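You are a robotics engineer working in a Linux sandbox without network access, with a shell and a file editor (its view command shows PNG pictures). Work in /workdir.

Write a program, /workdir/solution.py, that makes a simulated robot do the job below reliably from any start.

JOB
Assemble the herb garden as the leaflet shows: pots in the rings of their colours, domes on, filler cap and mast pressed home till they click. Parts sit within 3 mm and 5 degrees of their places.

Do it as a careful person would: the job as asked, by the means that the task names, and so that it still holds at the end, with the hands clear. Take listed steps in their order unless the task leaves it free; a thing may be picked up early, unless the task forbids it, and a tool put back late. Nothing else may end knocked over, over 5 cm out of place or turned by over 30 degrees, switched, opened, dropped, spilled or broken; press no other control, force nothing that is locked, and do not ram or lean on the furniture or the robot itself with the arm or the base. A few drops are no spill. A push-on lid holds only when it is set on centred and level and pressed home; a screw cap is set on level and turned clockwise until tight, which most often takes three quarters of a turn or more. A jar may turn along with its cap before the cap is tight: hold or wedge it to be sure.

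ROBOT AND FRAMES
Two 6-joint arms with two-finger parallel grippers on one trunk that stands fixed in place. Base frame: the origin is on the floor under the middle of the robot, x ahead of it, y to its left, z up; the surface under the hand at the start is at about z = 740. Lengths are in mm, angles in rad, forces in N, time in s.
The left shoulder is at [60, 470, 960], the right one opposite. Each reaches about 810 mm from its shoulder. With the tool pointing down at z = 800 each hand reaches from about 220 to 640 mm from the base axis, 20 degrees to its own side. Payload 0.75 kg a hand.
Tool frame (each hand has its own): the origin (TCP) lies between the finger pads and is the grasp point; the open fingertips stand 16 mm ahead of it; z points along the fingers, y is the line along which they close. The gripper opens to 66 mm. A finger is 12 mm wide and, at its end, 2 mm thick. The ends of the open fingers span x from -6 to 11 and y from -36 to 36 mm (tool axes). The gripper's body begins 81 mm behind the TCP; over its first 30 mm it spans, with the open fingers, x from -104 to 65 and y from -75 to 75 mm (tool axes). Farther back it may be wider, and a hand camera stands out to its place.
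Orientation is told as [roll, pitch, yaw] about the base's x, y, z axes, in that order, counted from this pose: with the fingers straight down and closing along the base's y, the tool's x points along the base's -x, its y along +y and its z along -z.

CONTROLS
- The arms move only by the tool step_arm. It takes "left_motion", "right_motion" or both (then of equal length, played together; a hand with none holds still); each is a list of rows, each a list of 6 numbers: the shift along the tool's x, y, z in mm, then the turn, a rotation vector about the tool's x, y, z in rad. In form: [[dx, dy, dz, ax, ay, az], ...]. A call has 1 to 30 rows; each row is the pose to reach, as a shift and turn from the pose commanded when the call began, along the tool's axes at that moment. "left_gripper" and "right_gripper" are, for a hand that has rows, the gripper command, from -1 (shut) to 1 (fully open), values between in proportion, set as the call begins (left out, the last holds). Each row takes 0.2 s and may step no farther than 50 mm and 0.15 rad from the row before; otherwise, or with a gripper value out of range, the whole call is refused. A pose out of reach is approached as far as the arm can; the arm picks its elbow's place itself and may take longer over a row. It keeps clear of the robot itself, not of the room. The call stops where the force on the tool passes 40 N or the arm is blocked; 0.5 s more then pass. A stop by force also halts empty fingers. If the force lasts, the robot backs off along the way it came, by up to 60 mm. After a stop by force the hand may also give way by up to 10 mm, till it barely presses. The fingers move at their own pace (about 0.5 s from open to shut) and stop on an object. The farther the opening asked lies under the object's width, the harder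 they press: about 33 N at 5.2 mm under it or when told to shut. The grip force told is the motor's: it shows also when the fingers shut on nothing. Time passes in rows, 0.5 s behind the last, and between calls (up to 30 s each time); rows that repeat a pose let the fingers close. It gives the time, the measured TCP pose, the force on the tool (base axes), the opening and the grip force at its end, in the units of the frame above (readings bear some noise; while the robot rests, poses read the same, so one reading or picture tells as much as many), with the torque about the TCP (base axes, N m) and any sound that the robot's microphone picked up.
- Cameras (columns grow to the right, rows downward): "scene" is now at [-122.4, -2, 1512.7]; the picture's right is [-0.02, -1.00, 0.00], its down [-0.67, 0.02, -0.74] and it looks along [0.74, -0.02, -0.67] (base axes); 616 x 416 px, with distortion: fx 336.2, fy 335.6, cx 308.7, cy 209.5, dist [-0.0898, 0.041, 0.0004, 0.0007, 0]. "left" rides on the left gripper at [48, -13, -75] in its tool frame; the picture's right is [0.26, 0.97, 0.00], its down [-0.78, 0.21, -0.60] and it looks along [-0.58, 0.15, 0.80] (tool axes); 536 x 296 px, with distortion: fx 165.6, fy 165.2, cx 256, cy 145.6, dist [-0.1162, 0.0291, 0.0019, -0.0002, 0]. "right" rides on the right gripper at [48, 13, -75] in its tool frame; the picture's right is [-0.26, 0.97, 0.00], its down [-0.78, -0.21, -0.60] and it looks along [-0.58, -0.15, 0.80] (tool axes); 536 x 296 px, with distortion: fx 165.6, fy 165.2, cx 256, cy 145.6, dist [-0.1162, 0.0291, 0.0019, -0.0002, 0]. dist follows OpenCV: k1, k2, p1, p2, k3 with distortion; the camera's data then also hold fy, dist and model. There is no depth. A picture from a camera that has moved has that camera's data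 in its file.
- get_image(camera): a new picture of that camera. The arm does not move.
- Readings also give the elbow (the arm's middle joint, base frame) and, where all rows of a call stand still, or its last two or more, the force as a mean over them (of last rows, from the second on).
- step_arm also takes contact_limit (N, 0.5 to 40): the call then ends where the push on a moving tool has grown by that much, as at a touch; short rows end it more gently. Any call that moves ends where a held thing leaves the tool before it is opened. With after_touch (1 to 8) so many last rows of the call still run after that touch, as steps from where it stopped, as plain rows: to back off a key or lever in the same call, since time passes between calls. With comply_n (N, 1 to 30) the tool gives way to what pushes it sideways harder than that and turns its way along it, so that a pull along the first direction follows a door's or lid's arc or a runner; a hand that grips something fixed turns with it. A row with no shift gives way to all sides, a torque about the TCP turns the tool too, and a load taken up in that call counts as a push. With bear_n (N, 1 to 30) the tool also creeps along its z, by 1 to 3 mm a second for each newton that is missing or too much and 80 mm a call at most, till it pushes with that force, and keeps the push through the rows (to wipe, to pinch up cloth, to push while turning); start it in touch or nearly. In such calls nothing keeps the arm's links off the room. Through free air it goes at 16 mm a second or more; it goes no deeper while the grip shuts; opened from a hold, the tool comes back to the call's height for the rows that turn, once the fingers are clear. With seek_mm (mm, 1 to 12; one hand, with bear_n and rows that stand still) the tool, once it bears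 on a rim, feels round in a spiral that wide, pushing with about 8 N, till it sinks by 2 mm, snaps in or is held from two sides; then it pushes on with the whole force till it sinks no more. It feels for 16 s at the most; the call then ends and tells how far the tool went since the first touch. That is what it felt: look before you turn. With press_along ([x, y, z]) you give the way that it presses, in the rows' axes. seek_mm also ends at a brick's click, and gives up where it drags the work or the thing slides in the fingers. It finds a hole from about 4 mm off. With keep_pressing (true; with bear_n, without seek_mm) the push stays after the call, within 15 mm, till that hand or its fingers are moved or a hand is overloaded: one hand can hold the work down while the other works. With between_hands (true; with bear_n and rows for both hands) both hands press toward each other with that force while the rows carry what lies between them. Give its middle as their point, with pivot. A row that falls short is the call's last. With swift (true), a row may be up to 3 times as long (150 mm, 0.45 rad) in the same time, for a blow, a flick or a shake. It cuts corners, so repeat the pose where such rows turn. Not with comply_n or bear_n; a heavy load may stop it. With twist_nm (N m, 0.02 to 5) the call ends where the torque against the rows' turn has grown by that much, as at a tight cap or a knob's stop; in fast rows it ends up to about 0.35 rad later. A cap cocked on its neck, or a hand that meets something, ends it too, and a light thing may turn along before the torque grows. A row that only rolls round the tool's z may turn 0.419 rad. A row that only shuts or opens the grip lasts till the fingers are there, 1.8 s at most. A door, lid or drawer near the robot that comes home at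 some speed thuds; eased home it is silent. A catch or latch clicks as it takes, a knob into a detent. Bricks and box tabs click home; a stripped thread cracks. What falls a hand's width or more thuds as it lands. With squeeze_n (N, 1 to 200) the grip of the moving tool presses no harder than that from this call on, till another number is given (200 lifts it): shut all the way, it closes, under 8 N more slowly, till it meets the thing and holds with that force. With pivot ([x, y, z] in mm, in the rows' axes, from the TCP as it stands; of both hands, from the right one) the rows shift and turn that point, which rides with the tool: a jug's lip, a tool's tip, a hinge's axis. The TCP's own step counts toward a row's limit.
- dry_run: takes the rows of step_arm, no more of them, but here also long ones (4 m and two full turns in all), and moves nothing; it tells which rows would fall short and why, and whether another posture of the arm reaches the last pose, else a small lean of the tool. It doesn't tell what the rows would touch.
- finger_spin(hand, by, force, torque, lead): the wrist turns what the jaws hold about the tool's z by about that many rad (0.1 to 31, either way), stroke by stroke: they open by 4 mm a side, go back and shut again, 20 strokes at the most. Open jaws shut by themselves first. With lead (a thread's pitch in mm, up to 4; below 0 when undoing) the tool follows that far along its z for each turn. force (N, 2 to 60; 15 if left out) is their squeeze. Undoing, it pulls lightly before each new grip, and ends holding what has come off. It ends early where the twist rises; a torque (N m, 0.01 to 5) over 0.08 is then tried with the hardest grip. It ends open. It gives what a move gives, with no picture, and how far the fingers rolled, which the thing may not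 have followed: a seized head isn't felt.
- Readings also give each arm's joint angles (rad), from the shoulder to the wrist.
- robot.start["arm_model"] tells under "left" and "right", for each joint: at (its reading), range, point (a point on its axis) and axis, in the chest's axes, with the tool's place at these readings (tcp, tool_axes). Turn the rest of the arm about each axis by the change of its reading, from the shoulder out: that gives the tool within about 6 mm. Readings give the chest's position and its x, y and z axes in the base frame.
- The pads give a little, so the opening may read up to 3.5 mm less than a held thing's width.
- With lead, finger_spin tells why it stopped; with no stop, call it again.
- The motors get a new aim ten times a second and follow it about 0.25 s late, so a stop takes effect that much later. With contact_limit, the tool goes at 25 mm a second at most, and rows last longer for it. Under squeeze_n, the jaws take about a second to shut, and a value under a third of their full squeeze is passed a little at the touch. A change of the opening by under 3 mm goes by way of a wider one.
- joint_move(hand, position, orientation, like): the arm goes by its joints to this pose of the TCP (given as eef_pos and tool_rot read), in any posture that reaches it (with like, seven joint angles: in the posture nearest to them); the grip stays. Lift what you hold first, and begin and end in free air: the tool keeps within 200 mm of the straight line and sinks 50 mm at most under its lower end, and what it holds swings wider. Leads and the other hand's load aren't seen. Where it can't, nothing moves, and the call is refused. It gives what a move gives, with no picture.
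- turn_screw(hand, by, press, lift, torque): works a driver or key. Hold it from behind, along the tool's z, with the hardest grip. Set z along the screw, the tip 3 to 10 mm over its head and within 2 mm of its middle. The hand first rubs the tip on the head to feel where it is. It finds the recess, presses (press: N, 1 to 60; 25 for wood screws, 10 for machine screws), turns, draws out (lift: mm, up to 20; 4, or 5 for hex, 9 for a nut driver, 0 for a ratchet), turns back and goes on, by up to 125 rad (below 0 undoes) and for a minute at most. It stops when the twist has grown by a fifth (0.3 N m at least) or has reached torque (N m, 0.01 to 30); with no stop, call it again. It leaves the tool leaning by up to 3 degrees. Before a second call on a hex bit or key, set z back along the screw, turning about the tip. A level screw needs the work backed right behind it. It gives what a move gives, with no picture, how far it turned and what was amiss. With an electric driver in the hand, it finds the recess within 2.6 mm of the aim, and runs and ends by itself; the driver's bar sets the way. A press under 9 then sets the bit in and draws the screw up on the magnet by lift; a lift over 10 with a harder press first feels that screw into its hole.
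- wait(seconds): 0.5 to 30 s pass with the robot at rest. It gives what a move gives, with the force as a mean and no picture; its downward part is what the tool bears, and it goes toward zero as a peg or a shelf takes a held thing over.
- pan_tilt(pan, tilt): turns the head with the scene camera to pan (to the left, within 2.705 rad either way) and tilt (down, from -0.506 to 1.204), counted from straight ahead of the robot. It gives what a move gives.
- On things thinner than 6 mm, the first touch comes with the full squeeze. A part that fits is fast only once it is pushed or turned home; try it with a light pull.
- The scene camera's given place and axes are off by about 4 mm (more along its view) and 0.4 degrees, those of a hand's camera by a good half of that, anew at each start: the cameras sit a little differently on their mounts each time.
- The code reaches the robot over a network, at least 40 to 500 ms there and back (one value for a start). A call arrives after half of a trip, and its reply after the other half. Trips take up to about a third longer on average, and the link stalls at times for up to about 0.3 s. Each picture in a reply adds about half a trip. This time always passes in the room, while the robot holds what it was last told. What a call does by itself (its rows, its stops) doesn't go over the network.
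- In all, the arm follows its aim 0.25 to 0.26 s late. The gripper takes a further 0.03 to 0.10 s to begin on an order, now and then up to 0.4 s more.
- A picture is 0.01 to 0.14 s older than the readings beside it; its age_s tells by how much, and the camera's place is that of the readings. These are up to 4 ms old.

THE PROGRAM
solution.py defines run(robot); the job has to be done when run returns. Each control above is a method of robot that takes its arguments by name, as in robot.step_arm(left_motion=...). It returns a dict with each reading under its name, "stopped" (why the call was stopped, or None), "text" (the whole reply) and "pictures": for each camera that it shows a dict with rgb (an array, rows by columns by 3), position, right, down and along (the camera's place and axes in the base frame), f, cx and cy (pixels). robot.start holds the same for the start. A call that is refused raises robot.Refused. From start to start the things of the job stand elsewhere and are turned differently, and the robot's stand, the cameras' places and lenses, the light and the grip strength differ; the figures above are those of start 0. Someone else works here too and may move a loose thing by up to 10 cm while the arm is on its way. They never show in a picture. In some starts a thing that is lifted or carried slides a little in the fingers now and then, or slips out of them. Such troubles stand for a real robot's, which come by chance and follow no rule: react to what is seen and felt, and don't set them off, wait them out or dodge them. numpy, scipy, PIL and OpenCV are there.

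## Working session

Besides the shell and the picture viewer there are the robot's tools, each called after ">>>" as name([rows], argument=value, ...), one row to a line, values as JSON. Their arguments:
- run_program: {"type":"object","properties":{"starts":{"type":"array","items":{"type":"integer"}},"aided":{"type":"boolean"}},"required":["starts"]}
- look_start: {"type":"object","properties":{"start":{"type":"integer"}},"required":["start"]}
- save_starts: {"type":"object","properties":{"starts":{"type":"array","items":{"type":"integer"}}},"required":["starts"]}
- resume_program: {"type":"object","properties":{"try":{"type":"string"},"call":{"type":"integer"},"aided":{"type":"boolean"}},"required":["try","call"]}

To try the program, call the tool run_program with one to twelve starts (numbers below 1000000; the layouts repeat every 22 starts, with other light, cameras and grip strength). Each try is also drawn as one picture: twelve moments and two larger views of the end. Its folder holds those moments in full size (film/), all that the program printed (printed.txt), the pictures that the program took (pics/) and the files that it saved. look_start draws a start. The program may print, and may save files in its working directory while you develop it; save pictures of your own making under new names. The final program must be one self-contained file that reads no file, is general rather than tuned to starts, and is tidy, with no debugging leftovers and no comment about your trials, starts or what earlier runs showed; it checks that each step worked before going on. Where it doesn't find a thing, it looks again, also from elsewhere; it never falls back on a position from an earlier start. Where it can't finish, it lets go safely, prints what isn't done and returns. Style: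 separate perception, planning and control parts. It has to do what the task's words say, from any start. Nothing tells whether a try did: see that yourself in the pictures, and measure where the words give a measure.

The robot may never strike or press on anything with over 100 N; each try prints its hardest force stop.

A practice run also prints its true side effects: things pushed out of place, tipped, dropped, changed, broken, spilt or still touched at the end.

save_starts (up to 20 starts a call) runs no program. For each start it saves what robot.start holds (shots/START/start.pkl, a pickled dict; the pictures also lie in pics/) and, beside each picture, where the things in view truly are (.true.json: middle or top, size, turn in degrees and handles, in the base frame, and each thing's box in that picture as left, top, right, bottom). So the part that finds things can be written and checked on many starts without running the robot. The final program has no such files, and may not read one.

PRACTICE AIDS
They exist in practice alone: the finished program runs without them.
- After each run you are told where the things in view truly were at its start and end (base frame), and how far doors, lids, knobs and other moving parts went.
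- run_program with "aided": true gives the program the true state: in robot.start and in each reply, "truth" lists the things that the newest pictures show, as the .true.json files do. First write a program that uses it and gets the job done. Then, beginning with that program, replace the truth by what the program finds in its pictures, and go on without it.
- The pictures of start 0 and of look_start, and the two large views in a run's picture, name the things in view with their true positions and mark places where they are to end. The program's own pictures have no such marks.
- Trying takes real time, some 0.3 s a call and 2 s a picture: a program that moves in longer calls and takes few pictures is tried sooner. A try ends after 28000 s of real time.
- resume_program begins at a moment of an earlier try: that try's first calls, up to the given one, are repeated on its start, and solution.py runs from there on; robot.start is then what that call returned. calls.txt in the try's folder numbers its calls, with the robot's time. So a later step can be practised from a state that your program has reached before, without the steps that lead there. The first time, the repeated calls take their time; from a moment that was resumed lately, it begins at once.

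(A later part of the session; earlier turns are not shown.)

>>> run_program(starts=[359,360,361,363,364,365,366,367,368,369,370,371], aided=true)

```text
start 359: the program ran to its end; ended at 844 s after 525 calls; force stops 0; side effects: none; picture: runs/035_start359/film.png
truly, at the start (base frame, mm): herb trough middle [550.0, -40.0, 776.0], turned -79.0 degrees; float gauge middle [355.0, -167.0, 781.0], turned -88.0 degrees; pot deck middle [394.0, 297.0, 755.0], turned -73.0 degrees; basil pot middle [417.0, -421.0, 777.0], turned -118.0 degrees; seedling dome middle [538.0, -464.0, 761.0], turned -97.0 degrees; thyme pot middle [559.0, -252.0, 777.0], turned -78.0 degrees; seedling dome middle [631.0, -346.0, 761.0], turned -100.0 degrees; sage pot middle [390.0, -276.0, 777.0], turned -94.0 degrees; seedling dome middle [710.0, -454.0, 761.0], turned -86.0 degrees; grow lamp middle [652.0, 341.0, 755.0], turned -108.0 degrees; filler cap middle [473.0, -303.0, 748.0], turned -126.0 degrees; lamp mast middle [650.0, -254.0, 863.0], turned -95.0 degrees; mast holder middle [650.0, -254.0, 760.0], turned -95.0 degrees
truly, at the end (base frame, mm): herb trough middle [380.0, -4.0, 776.0], turned -90.0 degrees; float gauge middle [391.0, -108.0, 791.0], turned -104.0 degrees; pot deck middle [362.0, -3.0, 817.0], turned -90.0 degrees; basil pot middle [376.0, 89.0, 799.0], turned -130.0 degrees; seedling dome middle [376.0, 89.0, 834.0], turned -67.0 degrees; thyme pot middle [377.0, 23.0, 799.0], turned -50.0 degrees; seedling dome middle [376.0, 23.0, 834.0], turned -53.0 degrees; sage pot middle [376.0, -43.0, 799.0], turned -63.0 degrees; seedling dome middle [376.0, -43.0, 834.0], turned -55.0 degrees; grow lamp middle [409.0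, -4.0, 976.0], turned -90.0 degrees; filler cap middle [334.0, -107.0, 817.0], turned -80.0 degrees; lamp mast middle [449.0, -4.0, 877.0], turned 0.0 degrees
The herb garden is assembled.

start 360: the program ran to its end; ended at 758 s after 444 calls; force stops 0; side effects: none; picture: runs/035_start360/film.png
truly, at the start (base frame, mm): herb trough middle [558.0, -15.0, 776.0], turned -90.0 degrees; float gauge middle [339.0, -120.0, 781.0], turned -52.0 degrees; pot deck middle [447.0, 306.0, 755.0], turned -110.0 degrees; basil pot middle [377.0, -350.0, 777.0], turned -108.0 degrees; seedling dome middle [487.0, -435.0, 761.0], turned -83.0 degrees; thyme pot middle [543.0, -229.0, 777.0], turned -118.0 degrees; seedling dome middle [647.0, -339.0, 761.0], turned -103.0 degrees; sage pot middle [332.0, -198.0, 777.0], turned -93.0 degrees; seedling dome middle [635.0, -424.0, 761.0], turned -70.0 degrees; grow lamp middle [681.0, 274.0, 755.0], turned -60.0 degrees; filler cap middle [427.0, -250.0, 748.0], turned -66.0 degrees; lamp mast middle [642.0, -244.0, 863.0], turned -92.0 degrees; mast holder middle [642.0, -244.0, 760.0], turned -92.0 degrees
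truly, at the end (base frame, mm): herb trough middle [381.0, -14.0, 776.0], turned -102.0 degrees; float gauge middle [370.0, -119.0, 791.0], turned -81.0 degrees; pot deck middle [364.0, -11.0, 817.0], turned -102.0 degrees; basil pot middle [397.0, 75.0, 799.0], turned -132.0 degrees; seedling dome middle [396.0, 75.0, 834.0], turned 24.0 degrees; thyme pot middle [383.0, 11.0, 799.0], turned -100.0 degrees; seedling dome middle [383.0, 10.0, 834.0], turned -56.0 degrees; sage pot middle [369.0, -54.0, 799.0], turned -108.0 degrees; seedling dome middle [370.0, -55.0, 834.0], turned -23.0 degrees; grow lamp middle [411.0, -21.0, 976.0], turned -102.0 degrees; filler cap middle [314.0, -107.0, 817.0], turned -35.0 degrees; lamp mast middle [449.0, -29.0, 877.0], turned -12.0 degrees
The herb garden is assembled.

start 361: the program ran to its end; ended at 710 s after 422 calls; force stops 0; side effects: none; picture: runs/035_start361/film.png
truly, at the start (base frame, mm): herb trough middle [579.0, -30.0, 776.0], turned -101.0 degrees; float gauge middle [467.0, -257.0, 781.0], turned -93.0 degrees; pot deck middle [425.0, 319.0, 755.0], turned -71.0 degrees; basil pot middle [457.0, -423.0, 777.0], turned -68.0 degrees; seedling dome middle [552.0, -457.0, 761.0], turned -123.0 degrees; thyme pot middle [579.0, -234.0, 777.0], turned -82.0 degrees; seedling dome middle [669.0, -350.0, 761.0], turned -62.0 degrees; sage pot middle [390.0, -330.0, 777.0], turned -60.0 degrees; seedling dome middle [654.0, -423.0, 761.0], turned -86.0 degrees; grow lamp middle [645.0, 270.0, 755.0], turned -91.0 degrees; filler cap middle [501.0, -346.0, 748.0], turned -86.0 degrees; lamp mast middle [666.0, -263.0, 863.0], turned -83.0 degrees; mast holder middle [666.0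, -263.0, 760.0], turned -83.0 degrees
truly, at the end (base frame, mm): herb trough middle [383.0, -31.0, 776.0], turned -114.0 degrees; float gauge middle [351.0, -131.0, 791.0], turned -101.0 degrees; pot deck middle [367.0, -24.0, 817.0], turned -114.0 degrees; basil pot middle [416.0, 54.0, 799.0], turned -77.0 degrees; seedling dome middle [389.0, -7.0, 834.0], turned -72.0 degrees; thyme pot middle [390.0, -7.0, 799.0], turned -59.0 degrees; seedling dome middle [364.0, -66.0, 834.0], turned -56.0 degrees; sage pot middle [363.0, -66.0, 799.0], turned -35.0 degrees; seedling dome middle [416.0, 54.0, 834.0], turned -35.0 degrees; grow lamp middle [410.0, -44.0, 976.0], turned -114.0 degrees; filler cap middle [299.0, -108.0, 817.0], turned -51.0 degrees; lamp mast middle [446.0, -59.0, 877.0], turned -24.0 degrees
The herb garden is assembled.

start 363: the program ran to its end; ended at 647 s after 423 calls; force stops 0; side effects: none; picture: runs/035_start363/film.png
truly, at the start (base frame, mm): herb trough middle [586.0, -11.0, 776.0], turned -76.0 degrees; float gauge middle [382.0, -119.0, 781.0], turned -85.0 degrees; pot deck middle [429.0, 320.0, 755.0], turned -101.0 degrees; basil pot middle [373.0, -304.0, 777.0], turned -114.0 degrees; seedling dome middle [445.0, -407.0, 761.0], turned -79.0 degrees; thyme pot middle [552.0, -246.0, 777.0], turned -93.0 degrees; seedling dome middle [724.0, -363.0, 761.0], turned -69.0 degrees; sage pot middle [461.0, -334.0, 777.0], turned -89.0 degrees; seedling dome middle [649.0, -469.0, 761.0], turned -64.0 degrees; grow lamp middle [646.0, 287.0, 755.0], turned -84.0 degrees; filler cap middle [570.0, -392.0, 748.0], turned -110.0 degrees; lamp mast middle [651.0, -236.0, 863.0], turned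 -101.0 degrees; mast holder middle [651.0, -236.0, 760.0], turned -101.0 degrees
truly, at the end (base frame, mm): herb trough middle [380.0, 3.0, 776.0], turned -90.0 degrees; float gauge middle [392.0, -101.0, 791.0], turned -85.0 degrees; pot deck middle [362.0, 3.0, 817.0], turned -90.0 degrees; basil pot middle [375.0, 94.0, 799.0], turned -9.0 degrees; seedling dome middle [376.0, -39.0, 834.0], turned -34.0 degrees; thyme pot middle [376.0, 29.0, 799.0], turned -77.0 degrees; seedling dome middle [375.0, 28.0, 834.0], turned -23.0 degrees; sage pot middle [375.0, -38.0, 799.0], turned -41.0 degrees; seedling dome middle [375.0, 94.0, 834.0], turned -3.0 degrees; grow lamp middle [410.0, 3.0, 976.0], turned -90.0 degrees; filler cap middle [334.0, -101.0, 817.0], turned -64.0 degrees; lamp mast middle [449.0, 4.0, 877.0], turned 0.0 degrees
The herb garden is assembled.

start 364: the program ran to its end; ended at 938 s after 575 calls; force stops 0; side effects: none; picture: runs/035_start364/film.png
truly, at the start (base frame, mm): herb trough middle [533.0, -23.0, 776.0], turned -113.0 degrees; float gauge middle [428.0, -241.0, 781.0], turned -97.0 degrees; pot deck middle [440.0, 310.0, 755.0], turned -88.0 degrees; basil pot middle [445.0, -442.0, 777.0], turned -125.0 degrees; seedling dome middle [548.0, -478.0, 761.0], turned -78.0 degrees; thyme pot middle [531.0, -237.0, 777.0], turned -100.0 degrees; seedling dome middle [619.0, -353.0, 761.0], turned -91.0 degrees; sage pot middle [358.0, -244.0, 777.0], turned -75.0 degrees; seedling dome middle [619.0, -448.0, 761.0], turned -95.0 degrees; grow lamp middle [637.0, 299.0, 755.0], turned -82.0 degrees; filler cap middle [448.0, -321.0, 748.0], turned -117.0 degrees; lamp mast middle [626.0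, -264.0, 863.0], turned -80.0 degrees; mast holder middle [626.0, -264.0, 760.0], turned -80.0 degrees
truly, at the end (base frame, mm): herb trough middle [381.0, -29.0, 776.0], turned -113.0 degrees; float gauge middle [350.0, -129.0, 791.0], turned -75.0 degrees; pot deck middle [365.0, -21.0, 817.0], turned -113.0 degrees; basil pot middle [415.0, 59.0, 799.0], turned -12.0 degrees; seedling dome middle [415.0, 59.0, 834.0], turned 6.0 degrees; thyme pot middle [389.0, -2.0, 799.0], turned -79.0 degrees; seedling dome middle [363.0, -64.0, 834.0], turned -84.0 degrees; sage pot middle [363.0, -63.0, 799.0], turned -65.0 degrees; seedling dome middle [389.0, -2.0, 834.0], turned -45.0 degrees; grow lamp middle [409.0, -41.0, 976.0], turned -113.0 degrees; filler cap middle [299.0, -106.0, 817.0], turned -94.0 degrees; lamp mast middle [445.0, -57.0, 877.0], turned -23.0 degrees; mast holder middle [625.0, -265.0, 760.0], turned -80.0 degrees
The herb garden is assembled.

start 365: the program ran to its end; ended at 722 s after 450 calls; force stops 0; side effects: none; picture: runs/035_start365/film.png
truly, at the start (base frame, mm): herb trough middle [507.0, -27.0, 776.0], turned -120.0 degrees; float gauge middle [454.0, -234.0, 781.0], turned -95.0 degrees; pot deck middle [443.0, 314.0, 755.0], turned -83.0 degrees; basil pot middle [346.0, -282.0, 777.0], turned -124.0 degrees; seedling dome middle [448.0, -476.0, 761.0], turned -103.0 degrees; thyme pot middle [528.0, -243.0, 777.0], turned -100.0 degrees; seedling dome middle [714.0, -361.0, 761.0], turned -110.0 degrees; sage pot middle [442.0, -306.0, 777.0], turned -59.0 degrees; seedling dome middle [551.0, -428.0, 761.0], turned -122.0 degrees; grow lamp middle [628.0, 347.0, 755.0], turned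 -72.0 degrees; filler cap middle [457.0, -390.0, 748.0], turned -83.0 degrees; lamp mast middle [628.0, -261.0, 863.0], turned -95.0 degrees
truly, at the end (base frame, mm): herb trough middle [380.0, -29.0, 776.0], turned -114.0 degrees; float gauge middle [348.0, -129.0, 791.0], turned -71.0 degrees; pot deck middle [364.0, -21.0, 817.0], turned -114.0 degrees; basil pot middle [415.0, 57.0, 799.0], turned -41.0 degrees; seedling dome middle [387.0, -3.0, 834.0], turned -37.0 degrees; thyme pot middle [388.0, -3.0, 799.0], turned -64.0 degrees; seedling dome middle [360.0, -63.0, 834.0], turned -104.0 degrees; sage pot middle [361.0, -63.0, 799.0], turned -37.0 degrees; seedling dome middle [415.0, 57.0, 834.0], turned -101.0 degrees; grow lamp middle [407.0, -42.0, 976.0], turned -114.0 degrees; filler cap middle [296.0, -104.0, 817.0], turned -48.0 degrees; lamp mast middle [443.0, -58.0, 877.0], turned -24.0 degrees; mast holder middle [626.0, -262.0, 760.0], turned -95.0 degrees
The herb garden is assembled.

start 366: the program ran to its end; ended at 715 s after 450 calls; force stops 0; side effects: none; picture: runs/035_start366/film.png
truly, at the start (base frame, mm): herb trough middle [542.0, -12.0, 776.0], turned -101.0 degrees; float gauge middle [425.0, -214.0, 781.0], turned -66.0 degrees; pot deck middle [539.0, 337.0, 755.0], turned -93.0 degrees; basil pot middle [386.0, -418.0, 777.0], turned -68.0 degrees; seedling dome middle [491.0, -440.0, 761.0], turned -91.0 degrees; thyme pot middle [541.0, -230.0, 777.0], turned -78.0 degrees; seedling dome middle [645.0, -335.0, 761.0], turned -81.0 degrees; sage pot middle [343.0, -225.0, 777.0], turned -71.0 degrees; seedling dome middle [636.0, -404.0, 761.0], turned -92.0 degrees; grow lamp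 middle [737.0, 289.0, 755.0], turned -58.0 degrees; filler cap middle [464.0, -292.0, 748.0], turned -83.0 degrees; lamp mast middle [628.0, -253.0, 863.0], turned -85.0 degrees; mast holder middle [628.0, -253.0, 760.0], turned -85.0 degrees
truly, at the end (base frame, mm): herb trough middle [379.0, -23.0, 776.0], turned -114.0 degrees; float gauge middle [347.0, -123.0, 791.0], turned -44.0 degrees; pot deck middle [363.0, -15.0, 817.0], turned -114.0 degrees; basil pot middle [413.0, 63.0, 799.0], turned 41.0 degrees; seedling dome middle [413.0, 62.0, 834.0], turned 5.0 degrees; thyme pot middle [386.0, 2.0, 799.0], turned -57.0 degrees; seedling dome middle [359.0, -58.0, 834.0], turned -47.0 degrees; sage pot middle [360.0, -58.0, 799.0], turned -66.0 degrees; seedling dome middle [386.0, 2.0, 834.0], turned -72.0 degrees; grow lamp middle [406.0, -36.0, 976.0], turned -114.0 degrees; filler cap middle [295.0, -99.0, 817.0], turned -59.0 degrees; lamp mast middle [442.0, -51.0, 877.0], turned -24.0 degrees; mast holder middle [627.0, -253.0, 760.0], turned -85.0 degrees
purple dome, attempt 1: the purple dome is not where it was
The herb garden is assembled.

start 367: the program ran to its end; ended at 648 s after 409 calls; force stops 0; side effects: none; picture: runs/035_start367/film.png
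truly, at the start (base frame, mm): herb trough middle [540.0, -7.0, 776.0], turned -84.0 degrees; float gauge middle [443.0, -237.0, 781.0], turned -130.0 degrees; pot deck middle [516.0, 340.0, 755.0], turned -84.0 degrees; basil pot middle [357.0, -402.0, 777.0], turned -99.0 degrees; seedling dome middle [493.0, -436.0, 761.0], turned -114.0 degrees; thyme pot middle [522.0, -215.0, 777.0], turned -79.0 degrees; seedling dome middle [636.0, -348.0, 761.0], turned -54.0 degrees; sage pot middle [356.0, -209.0, 777.0], turned -109.0 degrees; seedling dome middle [660.0, -463.0, 761.0], turned -93.0 degrees; grow lamp middle [758.0, 276.0, 755.0], turned -111.0 degrees; filler cap middle [542.0, -306.0, 748.0], turned -87.0 degrees; lamp mast middle [628.0, -238.0, 863.0], turned -74.0 degrees; mast holder middle [628.0, -238.0, 760.0], turned -74.0 degrees
truly, at the end (base frame, mm): herb trough middle [375.0, -3.0, 776.0], turned -90.0 degrees; float gauge middle [387.0, -107.0, 791.0], turned -131.0 degrees; pot deck middle [358.0, -3.0, 817.0], turned -90.0 degrees; basil pot middle [371.0, 88.0, 799.0], turned 20.0 degrees; seedling dome middle [372.0, -43.0, 834.0], turned -54.0 degrees; thyme pot middle [371.0, 22.0, 799.0], turned -48.0 degrees; seedling dome middle [371.0, 23.0, 834.0], turned -10.0 degrees; sage pot middle [372.0, -44.0, 799.0], turned -93.0 degrees; seedling dome middle [371.0, 89.0, 834.0], turned -33.0 degrees; grow lamp middle [405.0, -3.0, 976.0], turned -90.0 degrees; filler cap middle [330.0, -107.0, 817.0], turned -27.0 degrees; lamp mast middle [445.0, -3.0, 877.0], turned 0.0 degrees
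The herb garden is assembled.

start 368: the program ran to its end; ended at 794 s after 473 calls; force stops 0; side effects: none; picture: runs/035_start368/film.png
truly, at the start (base frame, mm): herb trough middle [500.0, -11.0, 776.0], turned -101.0 degrees; float gauge middle [353.0, -207.0, 781.0], turned -107.0 degrees; pot deck middle [479.0, 327.0, 755.0], turned -98.0 degrees; basil pot middle [376.0, -367.0, 777.0], turned -96.0 degrees; seedling dome middle [547.0, -474.0, 761.0], turned -71.0 degrees; thyme pot middle [551.0, -256.0, 777.0], turned -88.0 degrees; seedling dome middle [635.0, -345.0, 761.0], turned -83.0 degrees; sage pot middle [476.0, -343.0, 777.0], turned -85.0 degrees; seedling dome middle [710.0, -443.0, 761.0], turned -106.0 degrees; grow lamp middle [652.0, 304.0, 755.0], turned -81.0 degrees; filler cap middle [561.0, -377.0, 748.0], turned -99.0 degrees; lamp mast middle [635.0, -251.0, 863.0], turned -81.0 degrees; mast holder middle [635.0, -251.0, 760.0], turned -81.0 degrees
truly, at the end (base frame, mm): herb trough middle [376.0, -28.0, 776.0], turned -114.0 degrees; float gauge middle [345.0, -127.0, 791.0], turned -122.0 degrees; pot deck middle [361.0, -20.0, 817.0], turned -114.0 degrees; basil pot middle [411.0, 59.0, 799.0], turned -124.0 degrees; seedling dome middle [384.0, -2.0, 834.0], turned -24.0 degrees; thyme pot middle [384.0, -2.0, 799.0], turned -70.0 degrees; seedling dome middle [410.0, 59.0, 834.0], turned -55.0 degrees; sage pot middle [358.0, -61.0, 799.0], turned -53.0 degrees; seedling dome middle [358.0, -62.0, 834.0], turned -54.0 degrees; grow lamp middle [404.0, -40.0, 976.0], turned -114.0 degrees; filler cap middle [293.0, -104.0, 817.0], turned -61.0 degrees; lamp mast middle [440.0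, -55.0, 877.0], turned -24.0 degrees
green pot, attempt 1: the green pot is not where it was
The herb garden is assembled.

start 369: the program ran to its end; ended at 1073 s after 513 calls; force stops 0; side effects: none; picture: runs/035_start369/film.png
truly, at the start (base frame, mm): herb trough middle [506.0, 4.0, 776.0], turned -90.0 degrees; float gauge middle [362.0, -212.0, 781.0], turned -89.0 degrees; pot deck middle [467.0, 296.0, 755.0], turned -93.0 degrees; basil pot middle [380.0, -336.0, 777.0], turned -99.0 degrees; seedling dome middle [474.0, -432.0, 761.0], turned -85.0 degrees; thyme pot middle [540.0, -218.0, 777.0], turned -86.0 degrees; seedling dome middle [642.0, -322.0, 761.0], turned -100.0 degrees; sage pot middle [482.0, -321.0, 777.0], turned -103.0 degrees; seedling dome middle [558.0, -443.0, 761.0], turned -101.0 degrees; grow lamp middle [671.0, 281.0, 755.0], turned -100.0 degrees; filler cap middle [432.0, -247.0, 748.0], turned -120.0 degrees; lamp mast middle [625.0, -200.0, 863.0], turned -97.0 degrees; mast holder middle [625.0, -200.0, 760.0], turned -97.0 degrees
truly, at the end (base frame, mm): herb trough middle [374.0, -19.0, 776.0], turned -107.0 degrees; float gauge middle [354.0, -122.0, 791.0], turned -105.0 degrees; pot deck middle [357.0, -14.0, 817.0], turned -107.0 degrees; basil pot middle [397.0, 70.0, 799.0], turned 2.0 degrees; seedling dome middle [378.0, 6.0, 834.0], turned -26.0 degrees; thyme pot middle [379.0, 7.0, 799.0], turned -56.0 degrees; seedling dome middle [360.0, -56.0, 834.0], turned -57.0 degrees; sage pot middle [359.0, -56.0, 799.0], turned -59.0 degrees; seedling dome middle [397.0, 69.0, 834.0], turned -74.0 degrees; grow lamp middle [402.0, -28.0, 976.0], turned -107.0 degrees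; filler cap middle [300.0, -105.0, 817.0], turned -89.0 degrees; lamp mast middle [440.0, -40.0, 877.0], turned -17.0 degrees
lamp, attempt 1: stopped in row 1 (left hand): the held thing left the tool; the commanded pose is now the measured one
lamp, attempt 2: the lamp is not seen in the hand
lamp, attempt 3: the lamp is not seen in the hand
The herb garden is assembled.

start 370: the program ran to its end; ended at 837 s after 596 calls; force stops 0; side effects: hg mast is still touched; picture: runs/035_start370/film.png
truly, at the start (base frame, mm): herb trough middle [544.0, -37.0, 776.0], turned -86.0 degrees; float gauge middle [513.0, -242.0, 781.0], turned -88.0 degrees; pot deck middle [484.0, 295.0, 755.0], turned -107.0 degrees; basil pot middle [369.0, -289.0, 777.0], turned -84.0 degrees; seedling dome middle [446.0, -460.0, 761.0], turned -56.0 degrees; thyme pot middle [600.0, -227.0, 777.0], turned -94.0 degrees; seedling dome middle [644.0, -350.0, 761.0], turned -77.0 degrees; sage pot middle [451.0, -325.0, 777.0], turned -84.0 degrees; seedling dome middle [526.0, -428.0, 761.0], turned -90.0 degrees; grow lamp middle [686.0, 322.0, 755.0], turned -98.0 degrees; filler cap middle [524.0, -297.0, 748.0], turned -87.0 degrees; lamp mast middle [693.0, -228.0, 863.0], turned -89.0 degrees
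truly, at the end (base frame, mm): herb trough middle [388.0, -18.0, 776.0], turned -115.0 degrees; pot deck middle [372.0, -10.0, 817.0], turned -115.0 degrees; basil pot middle [422.0, 68.0, 799.0], turned -19.0 degrees; seedling dome middle [367.0, -52.0, 834.0], turned -22.0 degrees; thyme pot middle [395.0, 8.0, 799.0], turned -86.0 degrees; seedling dome middle [395.0, 7.0, 834.0], turned -57.0 degrees; sage pot middle [367.0, -52.0, 799.0], turned -64.0 degrees; seedling dome middle [422.0, 67.0, 834.0], turned -26.0 degrees; grow lamp middle [686.0, 322.0, 755.0], turned -98.0 degrees; filler cap middle [303.0, -93.0, 817.0], turned -69.0 degrees; lamp mast middle [445.0, -66.0, 994.0], turned -47.0 degrees; mast holder middle [693.0, -228.0, 760.0], turned -89.0 degrees
mast, attempt 1: the mast does not click
mast, attempt 2: stopped in row 6 (right hand): the arm was blocked; the commanded pose is now the measured one
mast, attempt 3: stopped in row 7 (right hand): the arm was blocked; the commanded pose is now the measured one
mast, attempt 4: stopped in row 8 (right hand): the arm was blocked; the commanded pose is now the measured one
mast, attempt 5: stopped in row 6 (right hand): the arm was blocked; the commanded pose is now the measured one
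mast, attempt 6: a pose was out of reach
Not done: mast, pressing mast, lamp, pressing lamp

start 371: the program ran to its end; ended at 751 s after 429 calls; force stops 0; side effects: none; picture: runs/035_start371/film.png
truly, at the start (base frame, mm): herb trough middle [549.0, -37.0, 776.0], turned -103.0 degrees; float gauge middle [466.0, -257.0, 781.0], turned -104.0 degrees; pot deck middle [394.0, 291.0, 755.0], turned -87.0 degrees; basil pot middle [463.0, -412.0, 777.0], turned -89.0 degrees; seedling dome middle [539.0, -440.0, 761.0], turned -93.0 degrees; thyme pot middle [556.0, -241.0, 777.0], turned -88.0 degrees; seedling dome middle [675.0, -331.0, 761.0], turned -87.0 degrees; sage pot middle [382.0, -276.0, 777.0], turned -105.0 degrees; seedling dome middle [611.0, -453.0, 761.0], turned -66.0 degrees; grow lamp middle [556.0, 322.0, 755.0], turned -94.0 degrees; filler cap middle [560.0, -312.0, 748.0], turned -84.0 degrees; lamp mast middle [652.0, -254.0, 863.0], turned -90.0 degrees; mast holder middle [652.0, -254.0, 760.0], turned -90.0 degrees
truly, at the end (base frame, mm): herb trough middle [373.0, -28.0, 776.0], turned -114.0 degrees; float gauge middle [341.0, -128.0, 791.0], turned -82.0 degrees; pot deck middle [356.0, -21.0, 817.0], turned -114.0 degrees; basil pot middle [406.0, 58.0, 799.0], turned -56.0 degrees; seedling dome middle [379.0, -2.0, 834.0], turned -53.0 degrees; thyme pot middle [380.0, -2.0, 799.0], turned -54.0 degrees; seedling dome middle [353.0, -63.0, 834.0], turned -84.0 degrees; sage pot middle [354.0, -63.0, 799.0], turned -83.0 degrees; seedling dome middle [406.0, 58.0, 834.0], turned -15.0 degrees; grow lamp middle [400.0, -41.0, 976.0], turned -114.0 degrees; filler cap middle [289.0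, -104.0, 817.0], turned -93.0 degrees; lamp mast middle [436.0, -56.0, 877.0], turned -24.0 degrees
The herb garden is assembled.
```

```bash
cd /workdir; ls; ls runs/035_start370; wc -l src/*
```

```text
__pycache__
c.png
dev
m.png
m1.png
m2.png
mont.py
pics
runs
seq
shots
solution.py
src
src_ctx5_start
src_ctx6_a
src_ctx7_start
src_ctx8_start
src_run034
start0
calls.txt
film
film.png
log.pkl
log.txt
pics
printed.txt
solution.py
state_calibration.pkl
state_cap.pkl
state_deck.pkl
state_drawing.pkl
state_float.pkl
state_green_dome.pkl
state_green_pot.pkl
state_mast.pkl
state_mast1.pkl
state_mast2.pkl
state_mast3.pkl
state_mast4.pkl
state_mast5.pkl
state_pressing_cap.pkl
state_purple_dome.pkl
state_purple_pot.pkl
state_yellow_dome.pkl
state_yellow_pot.pkl
   150 src/a_geometry.py
   136 src/b_shape.py
   283 src/c_parts.py
   213 src/d_view.py
    37 src/e_handcam.py
    86 src/e_layout.py
   150 src/e_survey.py
    62 src/f_kinematics.py
   155 src/g_routes.py
    54 src/h_calibration.py
   178 src/i_choices.py
   182 src/m_arm.py
   137 src/m_body.py
   172 src/n_fitting.py
   275 src/p_job.py
     4 src/z_run.py
  2274 total
```

```bash
cd /workdir; cat src/p_job.py
```

```text
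class Job:
    """The steps of the assembly, each tried anew after a setback."""

    ATTEMPTS = 6

    def __init__(self, robot):
        self.body = Body(robot)
        self.link, self.arms, self.layout = self.body.link, self.body.arms, self.body.layout

    # ---- taking a part

    def close_in(self, arm, name, grip, spare=24):
        """Bring the fingers round a thing with some spare opening, steering by the hand's camera; gives its pose."""
        opening = min(grip_width(SHAPES[name], grip) + spare, 66)
        self.body.travel(arm, backed(self.layout.where[name] @ grip, 70), opening=opening)
        doubt = 7.0
        for distance in (22, 0, 0, 0, 0):
            fit = self.layout.sight(arm.look(), name, doubt)
            if fit is None or not fit.count:
                raise Setback(f"the {name} is not where it was")
            self.layout.correct(name, fit.T)
            goal, doubt = backed(fit.T @ grip, distance), 1.5
            if arm.miss(goal) < 2.2 or arm.in_touch:
                break
            arm.steer(goal, step=15)
        if arm.in_touch:
            arm.glide(lifted(arm.tool, 2))
        return fit.T

    def read_holder(self, arm):
        """The mast's own faces do not show how it is turned; its holder does."""
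        self.body.face(arm, apply(self.layout.where["holder"], 20 * Z), 220, 0, 25)
        fit = self.layout.sight(arm.look(), "holder", 15)
        if fit is None:
            raise Setback("the mast's holder is not where it was")
        self.layout.correct("holder", fit.T)
        self.layout.put("mast", lifted(self.layout.where["holder"], 8))

    def take(self, name):
        """Grip the part and lift it; tells whether it can be fitted from that grip."""
        part, arm, where = PARTS[name], self.arms[PARTS[name].hand], self.layout.where
        if name not in where:
            raise Setback(f"the {name} is not found")
        if name == "mast" and "holder" in where and norm((where[name] - lifted(where["holder"], 8))[:3, 3]) < 20:
            self.read_holder(arm)
        seat, room = self.layout.seat(name), self.body.room(arm, name)
        cost, grip = best_grip(part, where[name], seat, room)
        if cost == np.inf:
            grip = Regrasp(part, seat, room).next_grip(where[name])
        if grip is None:
            raise Setback(f"no way to hold the {name}")
        lies = self.close_in(arm, name, grip)
        held = squared(inv(arm.tool) @ lies, grip)
        self.layout.handled.add(name)
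        arm.grip(0)
        if abs(arm.opening + 0.5 - grip_width(part.shape, grip)) > 5:
            raise Setback(f"the fingers did not close on the {name}")
        del where[name]
        arm.cargo, arm.held = name, held
        if part.clicks:
            self.link.catch = "open"
        for _ in range(3):
            short = part.shape.lowest(lies) + 45 - part.shape.lowest(arm.tool @ arm.held)
            if short > 8:
                arm.glide(lifted(arm.tool, short), step=10)
                self.body.check_hold(arm)
        return cost < np.inf

    def put_down(self, arm):
        """Set the held part on a clear spot of the table, where it is best taken anew."""
        self.body.check_hold(arm)
        name, plan = arm.cargo, Regrasp(PARTS[arm.cargo], self.layout.seat(arm.cargo), self.body.room(arm))
        place, tool = plan.next_place(arm.held)
        if tool is None:
            raise Setback(f"no room to put the {name} down")
        self.body.travel(arm, lifted(tool, 25))
        arm.steer(lifted(tool, 6), step=8)
        arm.glide(lifted(tool, -3), step=3)
        self.let_go(arm)
        self.layout.put(name, place)

    def take_to_fit(self, name):
        for _ in range(REGRASPS + 1):
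            if self.take(name):
                return
            self.put_down(self.arms[PARTS[name].hand])
        raise Setback(f"no good grip on the {name}")

    # ---- fitting a part

    def carry_over(self, arm):
        """Bring the held part above its seat; a big one stops higher up first, in case it has slid."""
        part, seat = PARTS[arm.cargo], self.layout.seat(arm.cargo)
        arm.held = arm.held @ inv(best_turn(part, seat, arm.held, self.body.room(arm))[1])
        above = lifted(seat, part.entry + HOVER)
        if part.watch:
            self.body.travel(arm, drawn_in(arm.side, lifted(above, 25) @ inv(arm.held), REACH - 10))
            self.body.check_hold(arm)
        self.body.travel(arm, above @ inv(arm.held))

    def clicked(self, name):
        return PARTS[name].clicks and self.link.catch == "shut"

    def let_go(self, arm):
        """Leave the held part where it is; one that has clicked home is fitted."""
        name, arm.cargo = arm.cargo, None
        self.layout.where[name] = arm.tool @ arm.held
        if self.clicked(name):
            self.layout.where[name] = self.layout.seat(name)
            self.layout.fitted.append(name)
        arm.release()

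    def seen_offset(self, name, eye):
        """How a part that should be on its seat lies there, or None where it is not seen."""
        part, view, hand = PARTS[name], eye.look(), self.body.hands(eye)
        base = self.layout.sight(view, part.base, 3.0, hand)
        found = base and self.layout.track(view, name, base.carrying(part.seat, 0.2 * self.layout.PLAY),
                                           slack_of(1.5, 1.5, 1.5, 1.5), slack_of(4, 4, 6, 4), hand)
        return inv(found[1]) @ found[0].T if found and found[0].support > 0.55 else None

    def check_seated(self, name, eye, turns=(None, -25, 25)):
        """Whether a view shows the part in its place; the turn None is the view from where the eye is."""
        seat = self.layout.where[name] = self.layout.seat(name)
        for turn in turns:
            if turn:
                self.body.face(eye, apply(seat, 20 * Z), 190, turn, 30)
            offset = self.seen_offset(name, eye)
            if offset is not None and norm(offset[:3, 3]) < 3.5 and tilt_of(offset) < 4 * DEG:
                self.layout.fitted.append(name)
                return True
        if offset is None:
            del self.layout.where[name]
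        else:
            self.layout.where[name] = seat @ offset
        return False

    def fit_part(self, name):
        arm = self.arms[PARTS[name].hand]
        if arm.cargo is None:
            may_be_in = name in self.layout.handled and not self.layout.on_table(name)
            if may_be_in and self.check_seated(name, arm, (-25, 25)):
                return
            self.take_to_fit(name)
        self.carry_over(arm)
        fitting = Fitting(self.body, arm)
        fitting.seat_part()
        self.let_go(arm)
        if name not in self.layout.fitted and not self.check_seated(name, fitting.eye):
            raise Setback(f"the {name} does not sit right")

    def press_top(self, name):
        """Press a fitted part home with the shut fingertips, which cannot pull the catch open again."""
        arm, lies = self.arms["right"], self.layout.where[name]
        top = Z * SHAPES[name].bounds[1][2]
        cost, tool = best_touch(arm.side, apply(lies, top + 6 * Z), self.body.room(arm))
        if cost == np.inf:
            raise Setback(f"no way to press the {name}")
        lies = self.close_in(arm, name, inv(lies) @ tool, spare=0)
        over = arm.tool
        arm.press(apply(over, FINGERTIP)[2] - apply(lies, top)[2], 16)
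        arm.glide(over, backed(over, 40), step=12)
        if self.link.catch == "open":
            raise Setback(f"no click under the {name}")

    # ---- the trough

    def close_in_on_wall(self, arm, x, places):
        """Bring the fingers round the trough's end wall at x, in a way that suits all its places."""
        room = self.body.room(arm, "trough")

        def cost(grip):
            return sum(taking_effort(arm.side, place @ grip, room, 34) for place in places)

        grips = [grip for y in (-25, -40, -10) for grip in grips_at((x, y, 61), (15, 25, 35, 45), np.pi / 2)]
        self.close_in(arm, "trough", easiest(grips, cost)[1])

    def draw_trough_near(self):
        """Draw the trough to where both arms reach all of it."""
        start, arms = self.layout.where["trough"], self.arms.values()
        goal = best_trough_place(start, self.layout.things("trough", *self.layout.fitted))
        if goal is start:
            return
        for arm, x in zip(arms, (-133.5, 133.5)):
            self.close_in_on_wall(arm, x, (start, goal))
        for arm in arms:
            arm.grip(0)
        start = self.layout.where["trough"]
        way = straight(start, goal, 8)
        pull = 8 * unit((goal - start)[:3, 3])
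        holds = {arm: inv(start) @ arm.tool for arm in arms}
        paths = {arm: follow(arm.side, arm.q, [T @ hold for T in way], 0.0) for arm, hold in holds.items()}
        if None in paths.values():
            raise Setback("the arms cannot draw the trough that way")
        play({arm: arm.rows(path, pull) for arm, path in paths.items()})
        play({arm: arm.rows([arm.q]) for arm in arms})
        ends = [arm.tool @ inv(hold) for arm, hold in holds.items()]
        self.layout.put("trough", levelled(sum(ends) / 2, TABLE_Z))
        for arm in arms:
            arm.grip(30)
        for arm in arms:
            arm.glide(backed(arm.tool, 70), step=15)
        fit = self.layout.sight(self.arms["right"].look(), "trough", 5)
        if fit is None:
            raise Setback("the trough did not follow the hands")
        self.layout.correct("trough", fit.T)

    # ---- setbacks

    def back_off(self, arm):
        """Take a hand out of touch, with what it still holds."""
        if arm.cargo and arm.opening < grip_width(SHAPES[arm.cargo], inv(arm.held)) / 2:
            arm.cargo = None
        if norm((arm.tool - arm.home)[:3, 3]) < 40:
            return
        if arm.cargo is None:
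            arm.release()
        elif self.clicked(arm.cargo):
            self.let_go(arm)
        else:
            self.body.check_hold(arm)
            part, seat = PARTS[arm.cargo], self.layout.seat(arm.cargo)
            rise = part.entry + 10 - max(part.shape.lowest(arm.tool @ arm.held) - seat[2, 3], 0)
            arm.glide(drawn_in(arm.side, lifted(arm.tool, max(rise, 0)), REACH), step=8)

    def renew_grip(self, arm, anyway):
        """Put a held part down if it cannot be fitted as it is held, or anyway."""
        if arm.cargo is None:
            return
        if anyway or best_turn(PARTS[arm.cargo], self.layout.seat(arm.cargo), arm.held, self.body.room(arm))[0] == np.inf:
            self.put_down(arm)

    def recover(self, regrip):
        """Take both hands out of the way after a setback; with regrip, empty them too."""
        moves = (lambda arm: self.link("wait", seconds=0.5), self.back_off,
                 lambda arm: self.renew_grip(arm, regrip), self.body.go_home)
        for move, arm in itertools.product(moves, self.arms.values()):
            try:
                move(arm)
            except SETBACKS as setback:
                print(f"While backing off: {setback}")

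    def attempt(self, title, step):
        """Try a step until it works; tells whether it did."""
        for attempt in range(1, self.ATTEMPTS + 1):
            try:
                self.body.survey(("trough", "holder", title) if attempt > 1 else (), title != "calibration")
                step()
                for arm in self.arms.values():
                    self.body.go_home(arm)
                return True
            except SETBACKS as setback:
                print(f"{title}, attempt {attempt}: {setback}")
                self.recover(regrip=attempt in (3, self.ATTEMPTS))
                if title in self.layout.fitted:
                    return True
        return False

    def steps(self):
        """The titles and actions in their order. The mast's catch may spring open unheard while a hand is on it."""
        steps = [("calibration", self.body.calibrate)]
        for name in PARTS:
            steps.append((name, partial(self.fit_part, name)))
            if name == "float":
                steps.append(("drawing the trough near", self.draw_trough_near))
            if name in ("cap", "mast", "lamp"):
                steps.append((f"pressing {name}", partial(self.press_top, name)))
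        return steps

    def assemble(self):
        for arm in self.arms.values():
            arm.park()
        undone = [title for title, _ in itertools.dropwhile(lambda step: self.attempt(*step), self.steps())]
        print("Not done: " + ", ".join(undone) if undone else "The herb garden is assembled.")
```

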